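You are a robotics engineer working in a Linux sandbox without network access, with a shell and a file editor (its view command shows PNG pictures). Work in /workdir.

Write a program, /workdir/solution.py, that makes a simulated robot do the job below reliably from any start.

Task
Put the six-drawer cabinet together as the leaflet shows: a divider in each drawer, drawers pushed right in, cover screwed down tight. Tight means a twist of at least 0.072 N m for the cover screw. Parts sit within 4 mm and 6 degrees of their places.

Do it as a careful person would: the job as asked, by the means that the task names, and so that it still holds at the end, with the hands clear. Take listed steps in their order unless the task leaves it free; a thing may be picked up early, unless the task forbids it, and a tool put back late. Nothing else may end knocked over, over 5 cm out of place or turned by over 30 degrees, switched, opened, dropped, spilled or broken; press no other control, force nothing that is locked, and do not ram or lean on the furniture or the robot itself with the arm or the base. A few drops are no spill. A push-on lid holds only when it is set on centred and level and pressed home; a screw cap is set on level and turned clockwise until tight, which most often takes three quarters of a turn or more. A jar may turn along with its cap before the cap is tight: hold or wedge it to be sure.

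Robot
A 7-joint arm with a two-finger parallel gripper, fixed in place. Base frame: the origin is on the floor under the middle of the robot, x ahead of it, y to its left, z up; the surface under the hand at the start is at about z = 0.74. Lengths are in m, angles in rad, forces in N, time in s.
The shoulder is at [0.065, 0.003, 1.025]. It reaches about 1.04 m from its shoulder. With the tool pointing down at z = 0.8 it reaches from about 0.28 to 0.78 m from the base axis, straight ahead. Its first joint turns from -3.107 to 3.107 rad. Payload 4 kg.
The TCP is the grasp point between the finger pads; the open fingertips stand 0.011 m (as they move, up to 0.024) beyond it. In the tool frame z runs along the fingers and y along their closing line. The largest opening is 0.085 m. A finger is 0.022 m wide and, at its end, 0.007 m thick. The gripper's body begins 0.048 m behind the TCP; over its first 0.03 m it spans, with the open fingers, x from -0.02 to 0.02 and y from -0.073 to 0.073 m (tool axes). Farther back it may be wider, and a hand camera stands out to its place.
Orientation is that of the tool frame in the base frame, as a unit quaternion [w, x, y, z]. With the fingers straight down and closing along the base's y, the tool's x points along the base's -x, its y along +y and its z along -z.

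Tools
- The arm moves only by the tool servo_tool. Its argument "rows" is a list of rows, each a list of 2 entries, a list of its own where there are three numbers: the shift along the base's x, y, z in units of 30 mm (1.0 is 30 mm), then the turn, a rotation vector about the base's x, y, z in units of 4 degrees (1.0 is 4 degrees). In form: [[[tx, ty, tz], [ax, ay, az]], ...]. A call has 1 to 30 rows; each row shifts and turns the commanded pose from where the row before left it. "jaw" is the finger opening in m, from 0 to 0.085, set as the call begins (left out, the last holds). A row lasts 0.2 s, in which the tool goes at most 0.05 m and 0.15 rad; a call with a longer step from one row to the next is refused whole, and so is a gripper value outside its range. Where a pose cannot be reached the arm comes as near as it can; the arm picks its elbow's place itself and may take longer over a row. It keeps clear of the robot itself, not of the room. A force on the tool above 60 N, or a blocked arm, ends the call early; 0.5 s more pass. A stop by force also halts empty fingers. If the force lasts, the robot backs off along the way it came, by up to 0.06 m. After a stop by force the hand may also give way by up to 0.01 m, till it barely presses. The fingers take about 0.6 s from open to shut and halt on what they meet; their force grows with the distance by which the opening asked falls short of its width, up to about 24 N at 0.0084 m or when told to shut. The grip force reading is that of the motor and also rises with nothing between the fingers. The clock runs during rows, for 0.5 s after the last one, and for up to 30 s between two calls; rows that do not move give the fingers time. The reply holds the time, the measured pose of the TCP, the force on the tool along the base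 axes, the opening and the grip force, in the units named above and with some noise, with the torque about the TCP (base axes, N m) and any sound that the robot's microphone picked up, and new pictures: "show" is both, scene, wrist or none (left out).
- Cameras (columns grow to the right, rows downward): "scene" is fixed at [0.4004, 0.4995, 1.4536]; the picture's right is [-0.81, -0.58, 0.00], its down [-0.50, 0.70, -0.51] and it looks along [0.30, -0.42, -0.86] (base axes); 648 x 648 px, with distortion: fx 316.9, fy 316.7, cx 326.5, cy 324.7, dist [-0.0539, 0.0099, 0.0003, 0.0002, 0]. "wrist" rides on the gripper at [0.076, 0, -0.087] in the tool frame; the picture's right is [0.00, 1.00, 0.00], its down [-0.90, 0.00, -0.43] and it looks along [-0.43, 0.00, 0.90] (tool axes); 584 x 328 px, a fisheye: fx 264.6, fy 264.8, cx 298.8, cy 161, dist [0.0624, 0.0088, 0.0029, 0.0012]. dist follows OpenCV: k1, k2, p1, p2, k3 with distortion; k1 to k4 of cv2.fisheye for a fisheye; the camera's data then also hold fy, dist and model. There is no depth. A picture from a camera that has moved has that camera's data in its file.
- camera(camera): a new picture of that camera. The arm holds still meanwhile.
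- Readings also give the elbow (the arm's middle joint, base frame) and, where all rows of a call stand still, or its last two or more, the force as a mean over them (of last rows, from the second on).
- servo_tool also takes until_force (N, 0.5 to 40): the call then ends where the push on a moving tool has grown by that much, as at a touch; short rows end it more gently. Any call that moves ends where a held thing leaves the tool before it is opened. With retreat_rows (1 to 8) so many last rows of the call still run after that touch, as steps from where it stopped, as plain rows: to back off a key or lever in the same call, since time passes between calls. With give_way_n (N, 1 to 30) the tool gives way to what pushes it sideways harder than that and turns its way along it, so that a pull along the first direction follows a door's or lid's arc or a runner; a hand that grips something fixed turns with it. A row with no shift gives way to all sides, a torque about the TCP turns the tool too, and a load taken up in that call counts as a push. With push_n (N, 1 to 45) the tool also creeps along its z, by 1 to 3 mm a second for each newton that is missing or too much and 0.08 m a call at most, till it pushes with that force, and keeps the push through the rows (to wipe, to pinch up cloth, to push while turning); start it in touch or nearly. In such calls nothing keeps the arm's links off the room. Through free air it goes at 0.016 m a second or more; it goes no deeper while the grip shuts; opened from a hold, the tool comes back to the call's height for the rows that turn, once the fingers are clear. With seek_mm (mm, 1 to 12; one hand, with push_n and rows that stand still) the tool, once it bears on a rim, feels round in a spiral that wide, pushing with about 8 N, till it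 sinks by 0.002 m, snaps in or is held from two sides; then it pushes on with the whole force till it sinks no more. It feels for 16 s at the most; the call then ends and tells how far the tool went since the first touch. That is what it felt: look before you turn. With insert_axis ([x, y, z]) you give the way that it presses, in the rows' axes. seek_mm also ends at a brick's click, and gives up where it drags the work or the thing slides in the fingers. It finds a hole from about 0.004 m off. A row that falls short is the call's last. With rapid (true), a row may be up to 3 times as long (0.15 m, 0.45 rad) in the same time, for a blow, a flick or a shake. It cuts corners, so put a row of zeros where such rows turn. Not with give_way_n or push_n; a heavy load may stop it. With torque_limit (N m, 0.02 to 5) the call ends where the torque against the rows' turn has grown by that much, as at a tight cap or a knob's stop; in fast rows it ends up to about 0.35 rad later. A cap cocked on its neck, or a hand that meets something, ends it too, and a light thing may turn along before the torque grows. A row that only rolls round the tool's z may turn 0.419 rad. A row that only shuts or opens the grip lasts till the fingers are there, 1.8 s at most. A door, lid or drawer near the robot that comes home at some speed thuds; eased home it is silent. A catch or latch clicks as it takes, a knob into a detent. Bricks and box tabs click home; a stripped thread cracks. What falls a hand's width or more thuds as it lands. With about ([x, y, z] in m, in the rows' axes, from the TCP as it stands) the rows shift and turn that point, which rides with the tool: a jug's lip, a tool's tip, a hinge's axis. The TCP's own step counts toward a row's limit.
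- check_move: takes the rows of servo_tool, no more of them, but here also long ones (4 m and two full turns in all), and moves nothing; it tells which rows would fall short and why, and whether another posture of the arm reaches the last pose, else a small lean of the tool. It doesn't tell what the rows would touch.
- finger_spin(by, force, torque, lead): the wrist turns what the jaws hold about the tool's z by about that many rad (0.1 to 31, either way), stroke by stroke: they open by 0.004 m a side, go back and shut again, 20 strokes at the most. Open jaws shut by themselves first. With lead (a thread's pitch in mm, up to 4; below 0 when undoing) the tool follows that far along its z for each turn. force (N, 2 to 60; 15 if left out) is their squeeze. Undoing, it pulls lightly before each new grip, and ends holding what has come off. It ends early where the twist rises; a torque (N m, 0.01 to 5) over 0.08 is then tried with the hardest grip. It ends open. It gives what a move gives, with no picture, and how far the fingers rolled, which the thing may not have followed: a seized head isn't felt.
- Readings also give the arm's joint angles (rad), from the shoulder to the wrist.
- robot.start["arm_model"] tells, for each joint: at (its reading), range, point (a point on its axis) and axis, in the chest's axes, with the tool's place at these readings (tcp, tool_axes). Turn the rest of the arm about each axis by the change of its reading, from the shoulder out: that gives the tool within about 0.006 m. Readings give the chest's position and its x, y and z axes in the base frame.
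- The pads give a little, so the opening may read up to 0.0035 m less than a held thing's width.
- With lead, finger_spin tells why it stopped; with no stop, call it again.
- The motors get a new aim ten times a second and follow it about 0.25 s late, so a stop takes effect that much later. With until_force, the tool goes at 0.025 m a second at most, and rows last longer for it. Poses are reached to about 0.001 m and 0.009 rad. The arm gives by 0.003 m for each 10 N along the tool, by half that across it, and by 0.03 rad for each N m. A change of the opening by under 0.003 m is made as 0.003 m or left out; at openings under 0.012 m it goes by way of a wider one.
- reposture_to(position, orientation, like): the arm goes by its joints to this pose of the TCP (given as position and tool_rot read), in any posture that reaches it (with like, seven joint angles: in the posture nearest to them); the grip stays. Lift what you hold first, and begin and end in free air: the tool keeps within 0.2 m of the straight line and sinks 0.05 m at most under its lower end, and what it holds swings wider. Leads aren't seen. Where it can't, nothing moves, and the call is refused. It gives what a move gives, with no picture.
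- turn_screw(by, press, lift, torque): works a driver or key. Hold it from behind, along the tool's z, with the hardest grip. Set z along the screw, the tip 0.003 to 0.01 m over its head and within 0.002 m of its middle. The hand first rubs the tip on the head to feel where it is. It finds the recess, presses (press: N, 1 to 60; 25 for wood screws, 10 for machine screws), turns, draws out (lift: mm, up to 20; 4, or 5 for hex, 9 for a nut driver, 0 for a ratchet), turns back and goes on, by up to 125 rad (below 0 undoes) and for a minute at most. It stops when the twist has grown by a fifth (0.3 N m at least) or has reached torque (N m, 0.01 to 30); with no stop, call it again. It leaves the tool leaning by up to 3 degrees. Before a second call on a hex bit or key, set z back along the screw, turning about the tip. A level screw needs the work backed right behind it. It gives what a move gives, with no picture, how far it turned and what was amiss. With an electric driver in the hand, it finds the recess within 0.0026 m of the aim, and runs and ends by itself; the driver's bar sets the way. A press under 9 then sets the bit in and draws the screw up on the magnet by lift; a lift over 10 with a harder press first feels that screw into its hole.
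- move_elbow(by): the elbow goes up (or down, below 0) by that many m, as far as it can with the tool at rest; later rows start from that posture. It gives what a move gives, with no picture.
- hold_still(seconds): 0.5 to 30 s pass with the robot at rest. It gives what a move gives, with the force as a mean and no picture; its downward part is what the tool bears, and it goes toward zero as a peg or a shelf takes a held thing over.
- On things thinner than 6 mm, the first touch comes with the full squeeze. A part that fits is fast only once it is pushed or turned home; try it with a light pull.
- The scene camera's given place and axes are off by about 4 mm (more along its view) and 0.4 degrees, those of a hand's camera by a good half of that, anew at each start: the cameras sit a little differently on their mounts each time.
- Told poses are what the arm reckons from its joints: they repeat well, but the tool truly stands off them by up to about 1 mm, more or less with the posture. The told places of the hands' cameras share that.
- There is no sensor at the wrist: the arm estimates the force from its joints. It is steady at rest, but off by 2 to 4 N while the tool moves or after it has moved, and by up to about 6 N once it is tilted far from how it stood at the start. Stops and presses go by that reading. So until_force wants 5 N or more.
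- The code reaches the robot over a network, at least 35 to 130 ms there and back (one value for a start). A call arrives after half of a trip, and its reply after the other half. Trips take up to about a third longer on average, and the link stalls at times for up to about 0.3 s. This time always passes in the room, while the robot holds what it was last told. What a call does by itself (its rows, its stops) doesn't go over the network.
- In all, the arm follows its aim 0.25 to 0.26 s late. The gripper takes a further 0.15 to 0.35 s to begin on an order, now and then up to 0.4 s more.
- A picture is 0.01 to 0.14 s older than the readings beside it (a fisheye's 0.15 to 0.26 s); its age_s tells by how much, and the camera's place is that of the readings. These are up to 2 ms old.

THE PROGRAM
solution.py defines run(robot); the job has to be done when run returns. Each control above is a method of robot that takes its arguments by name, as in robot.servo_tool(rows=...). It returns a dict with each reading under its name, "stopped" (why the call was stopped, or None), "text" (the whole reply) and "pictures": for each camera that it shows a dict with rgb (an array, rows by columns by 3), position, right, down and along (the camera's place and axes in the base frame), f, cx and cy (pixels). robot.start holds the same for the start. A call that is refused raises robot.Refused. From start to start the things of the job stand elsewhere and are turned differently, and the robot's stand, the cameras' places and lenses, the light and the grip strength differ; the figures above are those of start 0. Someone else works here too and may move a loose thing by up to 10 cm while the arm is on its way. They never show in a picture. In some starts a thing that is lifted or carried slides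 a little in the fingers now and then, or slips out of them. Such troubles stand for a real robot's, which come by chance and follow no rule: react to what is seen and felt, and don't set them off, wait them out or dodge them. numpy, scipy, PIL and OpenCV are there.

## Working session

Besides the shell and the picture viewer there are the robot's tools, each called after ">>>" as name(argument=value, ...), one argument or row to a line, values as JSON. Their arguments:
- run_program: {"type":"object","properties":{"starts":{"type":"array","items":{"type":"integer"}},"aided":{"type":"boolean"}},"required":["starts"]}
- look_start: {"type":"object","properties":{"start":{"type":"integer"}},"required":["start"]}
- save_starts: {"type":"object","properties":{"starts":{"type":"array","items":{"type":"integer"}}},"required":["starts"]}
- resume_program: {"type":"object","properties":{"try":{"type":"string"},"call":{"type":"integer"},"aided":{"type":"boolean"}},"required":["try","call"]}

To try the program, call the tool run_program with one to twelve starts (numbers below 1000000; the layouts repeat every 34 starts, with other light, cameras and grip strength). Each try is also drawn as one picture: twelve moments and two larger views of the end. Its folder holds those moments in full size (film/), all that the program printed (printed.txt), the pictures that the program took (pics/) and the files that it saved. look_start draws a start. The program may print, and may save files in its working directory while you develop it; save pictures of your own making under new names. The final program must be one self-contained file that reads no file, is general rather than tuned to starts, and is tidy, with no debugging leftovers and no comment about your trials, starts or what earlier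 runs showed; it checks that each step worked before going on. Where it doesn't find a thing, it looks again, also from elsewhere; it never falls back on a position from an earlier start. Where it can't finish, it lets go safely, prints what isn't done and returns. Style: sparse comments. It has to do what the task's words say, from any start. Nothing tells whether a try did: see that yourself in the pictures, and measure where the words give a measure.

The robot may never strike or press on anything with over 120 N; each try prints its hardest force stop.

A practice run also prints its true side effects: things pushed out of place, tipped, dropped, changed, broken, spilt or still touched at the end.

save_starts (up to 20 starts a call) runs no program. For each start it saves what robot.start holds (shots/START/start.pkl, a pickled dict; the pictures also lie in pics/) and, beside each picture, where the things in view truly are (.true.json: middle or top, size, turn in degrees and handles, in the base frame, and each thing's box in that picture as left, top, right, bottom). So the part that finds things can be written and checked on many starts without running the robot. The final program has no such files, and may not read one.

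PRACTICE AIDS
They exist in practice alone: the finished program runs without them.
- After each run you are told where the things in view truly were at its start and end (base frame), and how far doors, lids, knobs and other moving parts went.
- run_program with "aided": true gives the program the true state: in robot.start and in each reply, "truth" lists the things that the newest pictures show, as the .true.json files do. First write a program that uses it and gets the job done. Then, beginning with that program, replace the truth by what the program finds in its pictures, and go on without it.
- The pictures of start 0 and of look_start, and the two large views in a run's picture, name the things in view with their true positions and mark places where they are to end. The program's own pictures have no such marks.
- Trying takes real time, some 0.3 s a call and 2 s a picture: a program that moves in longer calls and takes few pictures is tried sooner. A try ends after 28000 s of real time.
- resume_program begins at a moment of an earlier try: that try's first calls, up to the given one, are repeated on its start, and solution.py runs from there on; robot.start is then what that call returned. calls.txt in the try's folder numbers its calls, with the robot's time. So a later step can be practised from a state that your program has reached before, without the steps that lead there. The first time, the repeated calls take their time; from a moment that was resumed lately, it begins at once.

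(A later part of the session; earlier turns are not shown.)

```bash
cd /workdir && cat src/f_cell.py
```

```text
# ---------------------------------------------------------------- looking, taking and putting

class Mishap(Exception):
    """A step did not go as meant."""


class Slid(Mishap):
    """A part is not held as planned, but nothing else is amiss."""


def handful(ways, count, *ranks):
    """The cheapest ways whose grips suit a stance of each rank: so many, no two of one sort, or else all."""
    sorts = {}
    for way in sorted(ways, key=lambda way: way[0]):
        sort = way[1].sort if count else way[1]
        if sort not in sorts and all(any(way[1].suits(stance, 0) for stance in stances) for stances in ranks):
            sorts[sort] = way
    return list(sorts.values())[:count]


class Bench:
    """The arm with its camera, and what is known of the things on the table."""

    def __init__(self, robot):
        self.robot, self.arm = robot, Arm(robot)
        self.mount, self.height = MOUNT, 0.74
        self.tone, self.plan, self.room, self.clutter, self.fixtures = None, None, None, None, None
        self.offsets = itertools.cycle((0, 9, -9))
        self.frame, rack, stand = Part('frame'), Part('rack'), Part('stand')
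        self.kit = [self.frame, Part('cover')] + [Part(colour + ' drawer') for colour in ('blue', 'yellow') for _ in BAYS]
        self.kit += [rack, stand, Part('shelf'), Part('back panel', shift(z=0.005), stand)]
        self.kit += [Part('divider', shift(0, y * MM, 0.005), rack) for y in SLOTS]
        self.parts, self.worked = [], np.zeros((0, 1, 2), np.int32)
        self.held, self.hold, self.grip, self.span, self.origin = None, None, None, None, None

    def named(self, name):
        return [part for part in self.parts if part.name == name]

    def near(self, part):
        return [other for other in self.parts if other is not part and np.linalg.norm(other.centre - part.centre) < 0.3]

    def move(self, *goals, **options):
        arrived = self.arm.move(*goals, **options)
        part = self.held
        if part:
            part.move_to(self.arm.tool @ self.hold)
            if self.arm.width < 0.4 * self.span:
                self.held = None
                self.lose(part, 'has slipped out')
        return arrived

    def lose(self, part, why):
        part.rest_on(None)
        part.fallen = True
        raise Mishap('the %s %s' % (part.name, why))

    def go(self, *goals, **options):
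        if not self.move(*goals, **options):
            why = self.arm.stopped
            self.move(*self.arm.way_back(), pace=0.02)
            raise Mishap('the arm was stopped: %s' % why)

    def look(self, *goals, **options):
        self.go(*goals, rest=2, show='wrist', **options)
        return self.view()

    def view(self):
        return View(self.arm.reply, self.mount)

    def route(self, goal):
        """A way over everything on the table; a held part goes no higher than that needs."""
        if not self.held:
            return self.arm.route(goal, lambda T: self.height + 0.22 - T[2, 3])
        points = np.r_[hand(self.grip.width)[1][::5], apply(self.hold, self.held.shape.points[::5])]
        top = max(apply(part.pose, part.shape.corners)[:, 2].max() for part in self.parts if part is not self.held)

        def rise(T):
            need = max(top, self.height + 0.09) + 0.022 - apply(T, points)[:, 2].min()
            while self.clutter.query(apply(shift(z=max(0, need)) @ T, points), distance_upper_bound=0.02)[0].min() < 1:
                need = max(0, need) + 0.02
            return need

        return self.arm.route(goal, rise)

    def camera_at(self, at, yaw, pitch):
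        R = turn(z=yaw) @ turn(y=pitch * DEG) @ DOWN
        return self.arm.within_reach(pose(at - R[:3, :3] @ MOUNT[:3, 3]) @ R)

    def eye_on(self, point, distance, swing=0, pitch=20, above=-8):
        """A tool pose that shows a point so many degrees above the picture's middle, swung from the easiest side."""
        yaw = np.pi + self.arm.kin.polar(point)[1] + swing * DEG
        along = (turn(z=yaw) @ turn(y=(pitch + above) * DEG) @ DOWN @ MOUNT)[:3, 2]
        T = self.camera_at(point - distance * along, yaw, pitch)
        return T if pitch <= 0 or self.arm.kin.strain(T) < 0.9 else self.eye_on(point, distance, swing, pitch - 5, above)

    def scan(self):
        """Pictures of the whole table from high up, each time from other places."""
        views, offset = [], next(self.offsets)
        for bearing, radius, pitch in [(-35, 0.54, 30), (-10, 0.58, 35), (15, 0.58, 35), (38, 0.6, 37), (60, 0.54, 28),
                                       (65, 0.38, 16), (35, 0.48, 22), (20, 0.36, 15), (0, 0.48, 22), (-25, 0.38, 16)]:
            bearing = (bearing + offset) * DEG
            at = np.r_[self.arm.kin.shoulder[:2] + radius * np.array([np.cos(bearing), np.sin(bearing)]), self.height + 0.4]
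            goal = self.camera_at(at, np.pi + bearing, pitch)
            if not views:
                self.straighten(goal)
            views.append(self.look(goal, jaw=0.085))
        if self.tone is None:
            self.tone = table_tone(views)
        self.plan = Plan(views, self.height, self.tone)

    def straighten(self, goal):
        """Goes to a high pose and brings the elbow up there."""
        if self.arm.tool[2, 3] < self.height + 0.28:
            self.go(*self.route(goal))
        if np.abs(self.arm.joints - self.arm.kin.joints(self.arm.tool))[[0, 2]].max() > 0.5:
            self.arm.reposture(goal)

    def spot(self, shape, T, doubt):
        """Fits a standing shape to the pictures of the plan that show most of it; gives its pose and a score."""
        corners = apply(T, shape.corners)
        views = sorted(self.plan.views, key=lambda view: (-view.shows(corners, self.parts).sum(), gap(view.camera, T)[0]))
        T, share, _ = fit(shape, T, views[:4], doubt, others=self.parts)
        return T, share * min(1, 0.3 + self.plan.bare_round(shape, T))

    def find(self, part):
        """Looks in the plan for a part, with what it bears: first where it was, then wherever its colours show."""
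        kind, shape = part.kind, part.whole()
        size, middle = kind.foot[:2, 1] - kind.foot[:2, 0], kind.foot[:2].mean(1)
        T, score = self.spot(shape, part.pose, slack(5, 5, 0, rz=3)) if part.pose[2, 3] else (None, 0)
        if score < 0.42:
            for place in self.plan.oblongs({rider.kind.colour for rider in part.family()}, kind.levels, size, 6):
                if any(other.shape.covers(apply(inv(other.pose), place[None, :3, 3]))[0] for other in self.parts):
                    continue
                for along, half in itertools.product((0, -0.022, 0.022), [np.eye(4)] + [ABOUT] * (kind.shape is RACK)):
                    if score < 0.52 or half is ABOUT and not along:
                        guess = place @ half @ shift(*np.eye(2)[size.argmax()] * along - middle)
                        T, score = max((T, score), self.spot(shape, guess, slack(14, 14, 0, rz=8)), key=lambda r: r[1])
                if score > 0.52:
                    break
            if score > 0.3 and kind.shape in (FRAME, DRAWER) and facing(shape, T, self.plan.views, self.parts) < 0:
                T = T @ ABOUT
        if score > 0.33:
            part.move_to(T)
            self.parts += part.family()
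        return score

    def examine(self, part, spot, far_views=()):
        """Looks closely for a part that may lie anyhow near a spot; tells whether it is there."""
        self.parts = [other for other in self.parts if other not in part.family()]
        views = self.eyes_on(spot, 0.13 + np.linalg.norm(part.shape.high - part.shape.low) * 0.8, 4)
        T, merit = locate(part, views, list(far_views), spot, self.height, self.tone, self.parts)
        if merit < 0.5:
            return False
        centre = pose(apply(T, part.shape.centre))
        level = nudge(T, np.r_[0, 0, 0, np.cross(T[:3, :3] @ np.round(T[2, :3]), UP)], centre)
        level = shift(z=self.height - apply(level, part.shape.corners)[:, 2].min()) @ level
        part.fallen = True
        if np.abs(T[2, :3]).max() > 0.98 and np.abs(apply(level - T, part.shape.corners)).max() < 2 * MM:
            T = fit(part.shape, level, views, slack(1.5, 1.5, 0, rz=2), centre, self.parts)[0]
            part.fallen = bool(part.kind.holder) or T[2, 2] < 0.9
        for holder in self.named(part.kind.holder):
            along = apply(inv(holder.pose), centre[:3, 3])[0]
            for seat in (holder.pose @ shift(along) @ seat for seat in SEATS[holder.name]):
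                if abs(along) < 0.02 and part.shape.apart(seat, T) < 0.004:
                    T, part.fallen = seat, False
                    part.rest_on(holder)
        part.move_to(T)
        self.parts += part.family()
        return True

    def hunt(self, part):
        self.parts = [other for other in self.parts if other not in part.family()]
        self.clutter = self.plan.clutter(self.parts)
        spots = list(self.plan.strays(part, self.parts, self.fixtures or cKDTree([UP]), self.workplace(0.14))[:3])
        if part.fallen:
            spots.insert(1, np.r_[part.centre[:2], self.height + 0.03])
        return any(self.examine(part, spot, self.plan.views) for spot in spots)

    def workplace(self, margin):
        """The cells within the margin of the area where parts have stood."""
        for part in self.parts:
            corners = (apply(part.pose, part.shape.corners)[:, :2] - GRID[0, 0]) / CELL
            self.worked = cv2.convexHull(np.concatenate([self.worked, np.int32(corners[:, None, ::-1])]))
        if not len(self.worked):
            raise Mishap('no part is to be seen')
        outside = cv2.fillConvexPoly(np.ones(GRID.shape[:2], np.uint8), self.worked, 0)
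        return cv2.distanceTransform(outside, cv2.DIST_L2, 5) < margin / CELL

    def survey(self):
        """Locates all parts anew, and calibrates the camera on them whenever the frame has a new place."""
        self.scan()
        fallen = [part for part in self.kit if part.fallen]
        standing = [part for part in self.kit if not part.base and not part.fallen]
        self.parts = [part for part in self.parts if part.root() not in fallen]
        fallen = [part for part in fallen if self.hunt(part)]
        before, self.parts = self.frame.pose, [part for root in fallen for part in root.family()]
        for part in standing:
            self.find(part)
        if self.frame in self.parts and gap(before, self.frame.pose)[0] > 0.01:
            close = [self.look(*self.route(self.eye_on(self.frame.centre, 0.27, swing, pitch)))
                     for swing, pitch in ((-110, 10), (-40, 25), (40, 25), (110, 10))]
            self.mount, self.height = calibrate(self.plan.views + close, self.parts, self.mount, self.height)
            for part in self.parts:
                if part.shape in (FRAME, DRAWER) and part in standing:
                    views = close if part is self.frame else close + self.plan.views
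                    if facing(part.whole(), part.pose, views, self.near(part)) < 0:
                        part.move_to(part.pose @ ABOUT)
            self.plan = Plan(self.plan.views, self.height, self.tone)
            for part in standing:
                if part not in self.parts:
                    self.find(part)
        self.room = ndimage.binary_dilation(self.plan.top, iterations=10) & self.workplace(0.25) | self.workplace(0.1)
        self.room |= np.linalg.norm(GRID - self.arm.kin.shoulder[:2], axis=2) < 0.4
        for part in standing:
            if part not in self.parts and part.kind.grips:
                self.hunt(part)
        self.clutter = self.plan.clutter(self.parts)
        self.fixtures = self.fixtures or self.clutter

    def clash(self, T, width, part=None):
        """How much the hand at this pose would run into parts other than this one, or into space not seen to be free."""
        points = apply(T, hand(width)[1])
        hits, close = sum((contacts(other.shape, inv(other.pose) @ T, width, (-0.8 * MM, 2.5 * MM)) for other in self.parts
                           if other is not part and np.linalg.norm(other.centre - T[:3, 3]) < 0.4), np.zeros(2))
        hits += np.sum((points[:, 2] < self.height - MM) | ~self.room[cells_under(points)])
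        unknown = np.sum(self.clutter.query(points, distance_upper_bound=0.012)[0] < 1)
        return (3 * (hits > 0) + 0.05 * hits + 0.5 * (close > 0) + min(0.02 * close, 0.5)
                + 0.7 * (unknown > 0) + 0.02 * unknown)

    def strain(self, T):
        return max(self.arm.kin.strain(T), self.arm.kin.strain(shift(z=0.06) @ T))

    def roll(self, T):
        return abs(self.arm.kin.joints(T)[6])

    def eyes_on(self, point, distance, count=2):
        """Clear pictures of a point from different sides, as near as there is room."""
        options, chosen = [], []
        for far, swing, pitch in itertools.product((0, 0.04, 0.08, 0.13), range(-135, 136, 45), (-35, -12, 10)):
            T = self.eye_on(point, distance + far, swing, pitch, 9)
            eye = apply(T, self.mount[:3, 3])
            hidden = any(hides(part.shape.boxes, apply(inv(part.pose), eye), apply(inv(part.pose), [point + 0.005 * UP]))[0]
                         for part in self.parts if part.shape is not SCREW)
            clash = self.clash(shift(z=-0.015) @ T, 0.05)
            cost = 10 * far + 2 * self.arm.kin.strain(T) ** 2 + 2 * hidden + 2 * clash
            if self.arm.kin.strain(T) < 1 and clash < 3:
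                options.append((cost + abs(pitch) / 80, unit(eye - point), T))
        if not options:
            raise Mishap('there is no room to look closely')
        while len(chosen) < count:
            chosen.append(min(options, key=lambda option: option[0]
                              - 3 * min([np.linalg.norm(option[1] - other[1]) for other in chosen], default=0)))
        tour = sorted((option[2] for option in chosen), key=self.arm.kin.winding)
        return [self.look(*self.route(T), jaw=0.05) for T in tour]

    def ways_to(self, part, seats):
        """The grips that can bring a part to one of its seats, as (cost, grip, seat)."""
        ways = []
        for grip in part.kind.grips:
            costs = []
            for seat in seats:
                end = seat @ grip.pose
                if part.shape is SCREW:
                    extra = self.clash(end, grip.opening, part)
                else:
                    # From over a side wall the camera would not see into the cabinet.
                    extra = 0.5 * (abs(apply(inv(self.frame.pose) @ end, MOUNT[:3, 3])[0]) > 0.1)
                if self.strain(end) <= 1:
                    costs.append((self.strain(end) + extra + grip.cost + 0.05 * self.roll(end), grip, seat))
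            ways += sorted(costs, key=lambda way: way[0])[:1]
        return ways

    def choose(self, part, place, ways):
        """The cheapest of the ways for a part that has this pose."""
        options = []
        for cost, grip, end in ways:
            start = place @ grip.pose
            if grip.suits(place, self.height) and self.strain(start) <= 1:
< truncated lines 281-419 >
...  self.move(over(depth + 0.007), pace=0.005, until_force=8)
            self.arm.settle(over(depth + 0.007), [self.hold[:3, 3]], 0.4 * MM)
            self.move(shift(z=-depth - 0.008) @ self.arm.aim, pace=0.003, until_force=7)
            if proud() > 0.0025:
                self.move(rest=3, push_n=8, seek_mm=2.5, insert_axis=[0, 0, -1])
            if proud() < 0.7 * depth:
                return
        raise Mishap('the %s does not go into its holder' % self.held.name)

    def put_back(self):
        """Returns a plate to its holder, where it settles level."""
        part, (holder, seat), self.origin = self.held, self.origin, None
        self.slot_in(holder, seat)
        self.release(holder)
        part.move_to(holder.pose @ seat)
        self.back_off()

    def lay_down(self):
        """Lowers whatever the hand holds on to bare table, however it is held."""
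        part, goal = self.held, self.arm.aim
        for _, place in self.places(part, len(part.kind.stances) - 1):
            T = pose((apply(place, part.shape.centre) - part.centre) * [1, 1, 0]) @ self.arm.aim
            T = shift(z=self.height + MM - apply(T, hand(self.grip.width)[1])[:, 2].min()) @ T
            if self.strain(T) + self.clash(T, self.grip.opening, part) < 0.8:
                goal = T
                self.go(*self.route(goal)[:-1])
                break
        self.move(goal, pace=0.005, until_force=6)
        self.release(None)
        part.fallen = True
        self.back_off()

    def tool_for(self, place):
        return place @ inv(self.hold)

    def insert(self, base, seat, depth):
        """Lowers the held part to a seat (a pose on the base) that it enters from so high up."""
        def over(rise, x=0.0, y=0.0):
            return self.tool_for(base.pose @ shift(x, y, rise) @ seat)

        def proud():
            return (apply(part.pose, foot) - apply(base.pose @ seat, foot))[:, 2].max()

        part = self.held
        foot = part.shape.corners[np.argsort(apply(seat, part.shape.corners)[:, 2])[:4]]
        clear = max(depth + 0.035, self.height + 0.104 - (base.pose @ seat)[2, 3] if base.root() is self.frame else 0)
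        for attempt, (x, y) in enumerate(np.array([(0, 0), (0, 0), (0, 0.7), (1, 0), (-1, 0), (0, -0.7)]) * MM):
            if part.shape is COVER:
                # The cover hides the frame unless it is turned across it.
                across = min((over(clear) @ turn(z=side * np.pi / 2) for side in (-1, 1)), key=self.roll)
                view = self.look(*([] if attempt else self.route(across)), across)
            else:
                view = self.look(*([] if attempt else self.route(over(clear))), over(clear))
            self.measure_held(view)
            self.measure(base, view, slack(5, 5, 0.5, rz=3))
            view = self.look(over(clear), over(depth + 0.005), pace=0.01, until_force=8)
            self.measure_held(view, part.shape is PANEL)
            if part.shape is not COVER:
                self.measure(base, view, slack(2, 2, 0.5, rz=1.5))
            self.go(over(depth + 0.0025, x, y))
            self.arm.settle(over(depth + 0.0025, x, y), apply(self.hold, foot), 0.55 * MM)
            self.move(shift(z=-min(0.0085, depth + 0.004)) @ self.arm.aim, pace=0.002, until_force=6)
            self.measure_held(self.look(), part.shape is PANEL)
            if proud() < depth - 0.0025:
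                # Once in, the panel keeps to the lips behind it, clear of the partitions.
                self.move(over(0.0005, x, y + 0.001 * (part.shape is PANEL)), pace=0.004, until_force=7)
                self.measure_held(self.look(), False)
                # A plate may have slid down in the fingers unseen; this deep, it can only stand on the floor.
                if proud() < (0.38 * depth if part.kind.holder else 0.003):
                    return
            self.go(shift(z=max(0, over(depth + 0.005)[2, 3] - self.arm.aim[2, 3])) @ self.arm.aim, pace=0.008)
        raise Mishap('the %s does not go in' % part.name)

    def set_down(self, place):
        self.measure_held(self.look(*self.route(self.tool_for(shift(z=0.05) @ place))))
        self.go(self.tool_for(shift(z=0.01) @ place), pace=0.005, until_force=8)
        self.move(self.tool_for(shift(z=-0.0005) @ place), pace=0.002, until_force=6)
        part = self.held
        self.release(None)
        part.move_to(place)

    def holder_for(self, part, rank):
        return next(iter(self.named(part.kind.holder)), None) if rank + 1 < len(part.kind.stances) else None

    def free(self, part, shadow=0.012):
        """The cells of the workplace that nothing takes up but this part, which hides the table so far round it."""
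        free = np.all([self.plan.share(['table'], [z]) > 0.5 for z in (0.003, 0.009)], 0)
        free |= footprint(part.shape, part.pose, shadow)
        for other in self.parts:
            if other not in part.family():
                free &= ~footprint(other.shape, other.pose, 0.004)
        return free & (self.workplace(0.02) & self.plan.top
                       | self.workplace(0.15) & ndimage.binary_erosion(self.plan.top, iterations=10))

    def places(self, part, rank):
        """Free places for a part in the stances of this rank, each after its distance, the nearest first."""
        holder, stances, found = self.holder_for(part, rank), part.kind.stances[rank], []
        if holder:
            slots = [seat[1, 3] for seat in SEATS[holder.name]
                     if all(gap(holder.pose @ seat, other.pose)[0] > 0.015 for other in holder.load)]
            return [(0, holder.pose @ shift(0, y, TOPS[holder.name]) @ half @ stance)
                    for y in slots for half in (np.eye(4), ABOUT) for stance in stances]
        free = self.free(part)
        xy = np.stack(np.meshgrid(*[np.arange(-36, 37) * CELL] * 2, indexing='ij'), -1)
        step = 2 if part.shape is FRAME else 5
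        for stance, swing in itertools.product(stances, np.arange(-12, 12) * 15 * DEG):
            half = np.abs(apply(stance, part.shape.corners)[:, :2]).max(0) + (0.03 if part.shape is SCREW else 0.012)
            yaw = yaw_of(part.pose @ inv(stance)) + swing
            foot = (np.abs(xy @ turn(z=yaw)[:2, :2]) < half).all(2)
            fits = cv2.filter2D(np.float32(~free), -1, np.float32(foot)) < 0.5
            turned = flat(0, 0, self.height, yaw) @ stance
            found += [(np.linalg.norm(at - part.centre[:2]) + 0.05 * abs(swing), shift(*at) @ turned)
                      for at in GRID[::step, ::step][fits[::step, ::step]]]
        return sorted(found, key=lambda place: place[0])

    def onward(self, part, rank):
        """The ways from the stances of this rank to those of a better one."""
        ends = [place for lower in range(rank) for _, place in self.places(part, lower)[:100]]
        ways = handful([(grip.cost, grip, None) for grip in pinches(part.kind)], None if part.kind.holder else 60,
                       part.kind.stances[rank], sum(part.kind.stances[:rank], []))
        strains = [min([self.strain(end @ grip.pose) for end in ends if grip.suits(end, self.height)], default=9)
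                   for _, grip, _ in ways]
        return handful([(way[0] + strain, way[1], None) for way, strain in zip(ways, strains) if strain <= 1], 60)

    def fetch(self, part, effort):
        """Moves a part to the best stance that one grip can give it, at a place from where going on takes little effort."""
        starts = [self.choose(part, part.pose, [(grip.cost, grip, None)]) for grip in pinches(part.kind)]
        starts = [(cost + 0.3 * part.tries.count(grip.sort), grip, None) for cost, grip, _ in starts if cost < 3]
        for rank, stances in enumerate(part.kind.stances):
            usable, best = handful(starts, None if self.holder_for(part, rank) else 8, stances), (9, None, None)
            ways = self.onward(part, rank) if rank and usable else None
            for far, place in self.places(part, rank)[:4000] if usable else ():
                if 3 * far + usable[0][0] + 0.3 + 0.5 * bool(rank) > best[0]:
                    break
                cost, grip, _ = self.choose(part, place, [way for way in usable if way[0] + 3 * far + 0.3 < best[0]])
                if cost < 4 and cost + 3 * far < best[0]:
                    cost += 3 * far + (self.choose(part, place, ways)[0] if rank else effort(place))
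                    best = min(best, (cost, grip, place), key=lambda option: option[0])
            if best[1]:
                part.tries.append(best[1].sort)
                return self.transfer(part, rank, *best[1:])
        if part.kind.grips and not part.base and apply(part.pose, part.shape.corners)[:, 2].min() < self.height + 0.008:
            ways = [(grip.cost, grip, None) for grip in pinches(part.kind)]
            if starts or not self.slide(lambda: self.choose(part, part.pose, ways)[0]):
                self.drag(part)
        self.lose(part, 'cannot be taken')

    def roomy(self, place, spare):
        """Whether the arm reaches all over the frame at this place."""
        points = apply(place, np.array([(-94, 0, 160), (94, 0, 160), (-57, -54, 145), (57, -54, 145),
                                        (-22, 52, 175), (22, 52, 175)]) * MM)
        kin = self.arm.kin
        return all(kin.spare(tool_pose(p, 0)) > spare and kin.polar(p)[0] > 0.24 + spare for p in points)

    def slide(self, effort):
        """Draws the cabinet along the table by its cover's handle to where little effort is left; tells whether it did."""
        frame, home, options = self.frame, self.frame.pose, []
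        cover = next((part for part in frame.load if part.shape is COVER), None)
        free = self.free(frame, 0.05)
        free[cells_under(self.clutter.data)] = False
        free |= footprint(FRAME, home, 0.008)
        for far, angle in itertools.product((0.06, 0.1, 0.14), np.arange(16) * np.pi / 8) if cover else ():
            step = far * np.array([np.cos(angle), np.sin(angle), 0])
            if self.roomy(pose(step) @ home, 0.012) and all(free[footprint(FRAME, pose(t * step) @ home, 0.008)].all()
                                                            for t in np.linspace(0.2, 1, 5)):
                frame.move_to(pose(step) @ home)
                options.append((effort() + 3 * far, step))
                frame.move_to(home)
        cost, step = min(options, key=lambda option: option[0], default=(np.inf, None))
        if cost > 3:
            return False
        ways = [(grip.cost + self.strain(pose(step) @ cover.pose @ grip.pose), grip, None) for grip in cover.kind.grips]
        cost, grip, _ = self.choose(cover, cover.pose, ways)
        if cost > 3:
            return False
        view = self.look(*self.route(self.arm.within_reach(cover.pose @ grip.pose @ shift(z=-0.055))), jaw=grip.opening)
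        self.measure(frame, view, slack(5, 5, 0.5, rz=3))
        self.go(cover.pose @ grip.pose @ shift(z=-0.03), cover.pose @ grip.pose, pace=0.005, until_force=8)
        start = self.arm.open(0)['position']
        if abs(self.arm.width - grip.width) < 0.004:
            self.move(pose(step) @ self.arm.aim, pace=0.004, rest=1, until_force=25)
            frame.move_to(pose((self.arm.tool[:3, 3] - start) * [1, 1, 0]) @ frame.pose)
        self.arm.open(grip.opening)
        self.measure(frame, self.back_off(), slack(7, 7, 0.5, rz=3))
        return True

    def drag(self, part):
        """Puts the shut fingers on a part that no grip suits and draws it toward open table."""
        def hindrance(step):
            points = np.concatenate([apply(part.pose, part.shape.skin[::3]) + t * step for t in (0.3, 0.6, 1)])
            hits = sum(inside(other.shape.boxes, apply(inv(other.pose), points), -MM) for other in self.near(part))
            hits = np.mean(hits + (self.clutter.query(points, distance_upper_bound=0.008)[0] < 1))
            end = part.centre + step
            return 20 * hits - 10 * room[cells_under(end[None])][0] + 10 * max(0.08, abs(self.arm.kin.polar(end)[0] - 0.5))

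        room = cv2.distanceTransform(np.uint8(self.free(part)), cv2.DIST_L2, 5) * CELL
        steps = [0.06 * np.array([np.cos(angle), np.sin(angle), 0]) for angle in np.arange(16) * np.pi / 8]
        steps = sorted(((hindrance(step) + 0.3 * part.tries.count(i), i, step) for i, step in enumerate(steps)),
                       key=lambda way: way[0])
        bearing, options = self.arm.kin.polar(part.centre)[1], []
        for at in apply(part.pose, np.r_[[part.shape.centre], part.shape.boxes.mean(2)]):
            column = np.r_[at[:2], self.height] + np.arange(0, 0.2, MM)[:, None] * UP
            top = column[inside(part.shape.boxes, apply(inv(part.pose), column), 0.004)][-1] - 0.004 * UP
            for (cost, i, step), swing, lean in itertools.product(steps[:3], range(-90, 91, 45), (0, 20, 40)):
                T = flat(*top, bearing) @ turn(y=-lean * DEG) @ turn(z=np.pi + swing * DEG) @ DOWN @ shift(z=-fingertip(0))
                clash = max(self.clash(shift(*offset) @ T, 0, part) for offset in (0.03 * UP, 0.002 * UP, 0.002 * UP + step))
                if clash < 3 and self.strain(T) < 1:
                    lever = np.linalg.norm((at - part.centre)[:2])
                    options.append((cost + clash + self.strain(T) + lean / 80 + 20 * lever, i, step, T))
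        if options:
            _, i, step, T = min(options, key=lambda option: option[0])
            part.tries.append(i)
            self.go(*self.route(shift(z=0.03) @ T), jaw=0)
            self.move(shift(z=-0.004) @ T, pace=0.003, until_force=6)
            self.move(shift(*step) @ self.arm.aim, pace=0.003, push_n=8, insert_axis=[0, 0, -1])
            self.move(self.arm.within_reach(shift(z=0.04) @ self.arm.tool), pace=0.01)
            part.move_to(shift(*step) @ part.pose)

    def transfer(self, part, rank, grip, place):
        holder = self.holder_for(part, rank)
        self.take(part, grip)
        if holder:
            seat = inv(holder.pose) @ place
            self.slot_in(holder, seat)
            self.release(None if rank else holder)
        else:
            self.set_down(place)
        part.fallen = bool(rank)
        view = self.back_off(jaw=grip.opening)
        if rank:
            if not self.examine(part, part.centre):
                self.lose(part, 'is not where it was put')
        elif holder:
            part.move_to(holder.pose @ shift(0, apply(seat, part.shape.centre)[1], 0.005))
        else:
            self.measure(part, view, slack(4, 4, 0.5, rz=3))

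    def tidy(self, part):
        """Brings a fallen part back to its proper stance."""
        ways = [(grip.cost, grip, None) for grip in part.kind.grips]
        for _ in range(5):
            if part.fallen:
                self.fetch(part, lambda place: 0 if part.kind.holder else self.choose(part, place, ways)[0])
        if part.fallen:
            raise Mishap('the %s cannot be set upright' % part.name)
```

```bash
cd /workdir && sed -n 276,425p src/f_cell.py
```

```text
        """The cheapest of the ways for a part that has this pose."""
        options = []
        for cost, grip, end in ways:
            start = place @ grip.pose
            if grip.suits(place, self.height) and self.strain(start) <= 1:
                options.append((cost + self.strain(start) + 0.05 * self.roll(start), grip, end))
        best = np.inf, None, None
        for cost, grip, end in sorted(options, key=lambda option: option[0]):
            if cost < best[0]:
                start = place @ grip.pose
                cost += max(self.clash(T, grip.opening, part)
                            for T in (start, start @ shift(z=-0.055), shift(z=0.05) @ start))
                best = min(best, (cost, grip, end), key=lambda option: option[0])
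        return best

    def measure(self, part, view, doubt):
        """Fits a standing part to a picture, first as one with all that it is joined to."""
        root = part.root()
        others = [other for other in self.near(root) if other.root() is not root]
        if root.shape is SCREW and not view.shows(root.centre[None], others)[0]:
            return
        if root.shape is SCREW and abs(root.pose[2, 2]) < 0.5 and doubt[0] > 2 * MM:
            doubt = slack(1.5, 1.5, 0, rz=3)
            spot = np.r_[root.centre[:2], root.pose[2, 3] - LYING[2, 3]]
            guesses = root.pose, lying_screw([view], spot, self.tone, others)[0]
            root.move_to(max(guesses, key=lambda T: fit(SCREW, T, [view], doubt, pose(apply(T, SCREW.centre)), others)[1]))
        T, share, count = fit(root.whole(), root.pose, [view], doubt, pose(root.centre), others)
        if share < 0.35 or count < 12:
            root.misses += 1
            if root.misses % 2 == 0 and (root.kind.grips or root.shape is STAND and root.load):
                self.lose((root.load or [root])[0], 'is not where it was')
            raise Mishap('the %s is not where it was' % root.name)
        root.move_to(T)
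        if root.load:
            self.refine(part, view, slack(1, 1, 0, rz=0.7))

    def refine(self, part, view, doubt):
        T, share, count = fit(part.shape, part.pose, [view], doubt, others=self.near(part))
        if share > 0.4 and count > 15:
            part.move_to(T)
        return share

    def measure_held(self, view, ends=True):
        part, grip = self.held, self.grip
        pivot, edge_on = view.tool @ shift(z=fingertip(grip.width) - 0.008), part.kind.holder and grip.width < 0.004
        if grip.sort and (edge_on or part.shape is SCREW):
            return
        T, others = view.tool @ self.hold, self.near(part)
        if edge_on:
            T, share, count = fit(part.shape, T, [view], slack(0, 1, 0, 0.3, 0, 0.8), pivot, others)
        elif part.shape is SCREW:
            close, wide = (fit(SCREW, T, [view], slack(x, 0.7, 0.5, 1.5, 3), pivot, others) for x in (1.5, 5))
            T, share, count = wide if wide[1] > close[1] + 0.15 else close
        else:
            T, share, count = fit_held(part.shape, T, view, pivot, others)
        if share < 0.3 and count > 12:
            raise Mishap('the %s is not in the hand as meant' % part.name)
        if edge_on and ends and abs(plate_end(part, T, view, self.tone)) > 2 * MM:
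            raise Slid('the %s has slid in the fingers' % part.name)
        self.hold = inv(view.tool) @ T
        part.move_to(T)

    def sight(self, part, grip):
        """Goes over a part and makes sure of its pose from there."""
        aside = 0.03 if part.kind.holder and part.base else 0
        if aside and part.shape is PANEL:
            views = self.eyes_on(part.centre, 0.22, 3)
            self.measure(part.base, views[-1], slack(7, 7, 0.5, rz=3))
            part.move_to(fit(PANEL, part.pose, views, slack(12, 1, 0, 1.5, 0, 1), others=self.near(part))[0])
        above = self.arm.within_reach(part.pose @ grip.pose @ shift(0, aside, -0.055))
        view = self.look(*self.route(above), jaw=grip.opening)
        if part.fallen:
            self.refine(part, view, slack(0.5, 0.5, 0.5, 0.3, 0.3, 0.3))
            return
        self.measure(part.base or part, view, slack(7, 7, 0.5, rz=3))
        doubt = slack(8 if part.shape is DIVIDER else 1, 1.2, 0, rz=1.5)
        if part.base and self.refine(part, view, doubt) < (0.2 if part.shape is SCREW else 0.4):
            self.lose(part, 'is not in its holder')
        if not part.kind.even and facing(part.shape, part.pose, [view], self.near(part)) < -0.1:
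            part.move_to(part.pose @ ABOUT)
            raise Slid('the %s faces the other way' % part.name)

    def take(self, part, grip):
        self.sight(part, grip)
        if self.choose(part, part.pose, [(0, grip, None)])[0] >= 3:
            raise Slid('the %s has come to lie awkwardly' % part.name)
        goal, fine = part.pose @ grip.pose, part.shape is SCREW or part.fallen
        self.go(goal @ shift(z=-0.045), goal @ shift(z=-0.03), pace=0.015)
        if fine:
            view = self.look(goal @ shift(z=-0.006), pace=0.005, until_force=8)
            if part.shape is SCREW:
                self.measure(part.base or part, view, slack(1.5, 1.5, 0.3, rz=2))
            goal = part.pose @ grip.pose
            self.go(shift(z=0.002) @ goal)
            self.arm.settle(shift(z=0.002) @ goal, [fingertip(grip.width) * UP], 0.5 * MM)
            goal = shift(z=goal[2, 3] - self.arm.tool[2, 3]) @ self.arm.aim
        arrived = self.move(goal, pace=0.002 if fine else 0.005, rest=1, until_force=8)
        if not arrived and gap(goal, self.arm.tool)[0] > 2.5 * MM:
            raise Mishap('the fingers meet something at the %s' % part.name)
        if arrived and part.shape is SCREW and grip.sort:
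            self.move(shift(z=-0.003) @ goal, pace=0.001, until_force=5)
        self.arm.open(0, 'wrist')
        view = self.view()
        self.held, self.hold, self.grip, self.span = part, inv(view.tool) @ part.pose, grip, self.arm.width
        self.hold[1, 3] = inv(grip.pose)[1, 3]
        # A screw that is merely to be moved may swing round as the fingers shut.
        least = 0.003 if part.shape is SCREW and grip.sort else max(0.5 * grip.width, grip.width - 0.004)
        try:
            if not least < self.span < grip.width + 0.002:
                raise Mishap('the fingers have missed the %s' % part.name)
            self.measure_held(view, False)
        except Mishap as mishap:
            self.release(part.base)
            part.misses += 1
            if part.kind.grips:
                self.lose(part, 'is not taken')
            raise mishap
        self.origin = part.base and (part.base, inv(part.base.pose) @ part.pose)
        part.rest_on(None)
        self.go(shift(z=0.035) @ self.arm.aim, pace=0.008)

    def release(self, base):
        self.arm.open(self.grip.opening - 0.003)
        self.held.rest_on(base)
        self.held = None

    def back_off(self, **options):
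        return self.look(self.arm.within_reach(self.arm.aim @ shift(z=-0.055)), pace=0.015, **options)

    def slot_in(self, holder, seat):
        """Lowers the held plate into a slot of its holder, feeling for the slot if it bears on the rim."""
        def over(rise):
            return self.tool_for(holder.pose @ shift(z=rise) @ seat)

        def proud():
            return (self.arm.tool - over(0))[2, 3]

        depth = TOPS[holder.name] - apply(seat, self.held.shape.corners)[:, 2].min()
        for attempt in range(3):
            view = self.look(*([] if attempt else self.route(over(depth + 0.045))), over(depth + 0.045))
            self.measure_held(view, False)
            self.measure(holder, view, slack(7, 7, 0.5, rz=3))
            self.measure(holder, self.look(over(depth + 0.017), pace=0.01), slack(2, 2, 0.5, rz=1))
            self.move(over(depth + 0.007), pace=0.005, until_force=8)
            self.arm.settle(over(depth + 0.007), [self.hold[:3, 3]], 0.4 * MM)
            self.move(shift(z=-depth - 0.008) @ self.arm.aim, pace=0.003, until_force=7)
            if proud() > 0.0025:
                self.move(rest=3, push_n=8, seek_mm=2.5, insert_axis=[0, 0, -1])
            if proud() < 0.7 * depth:
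                return
```

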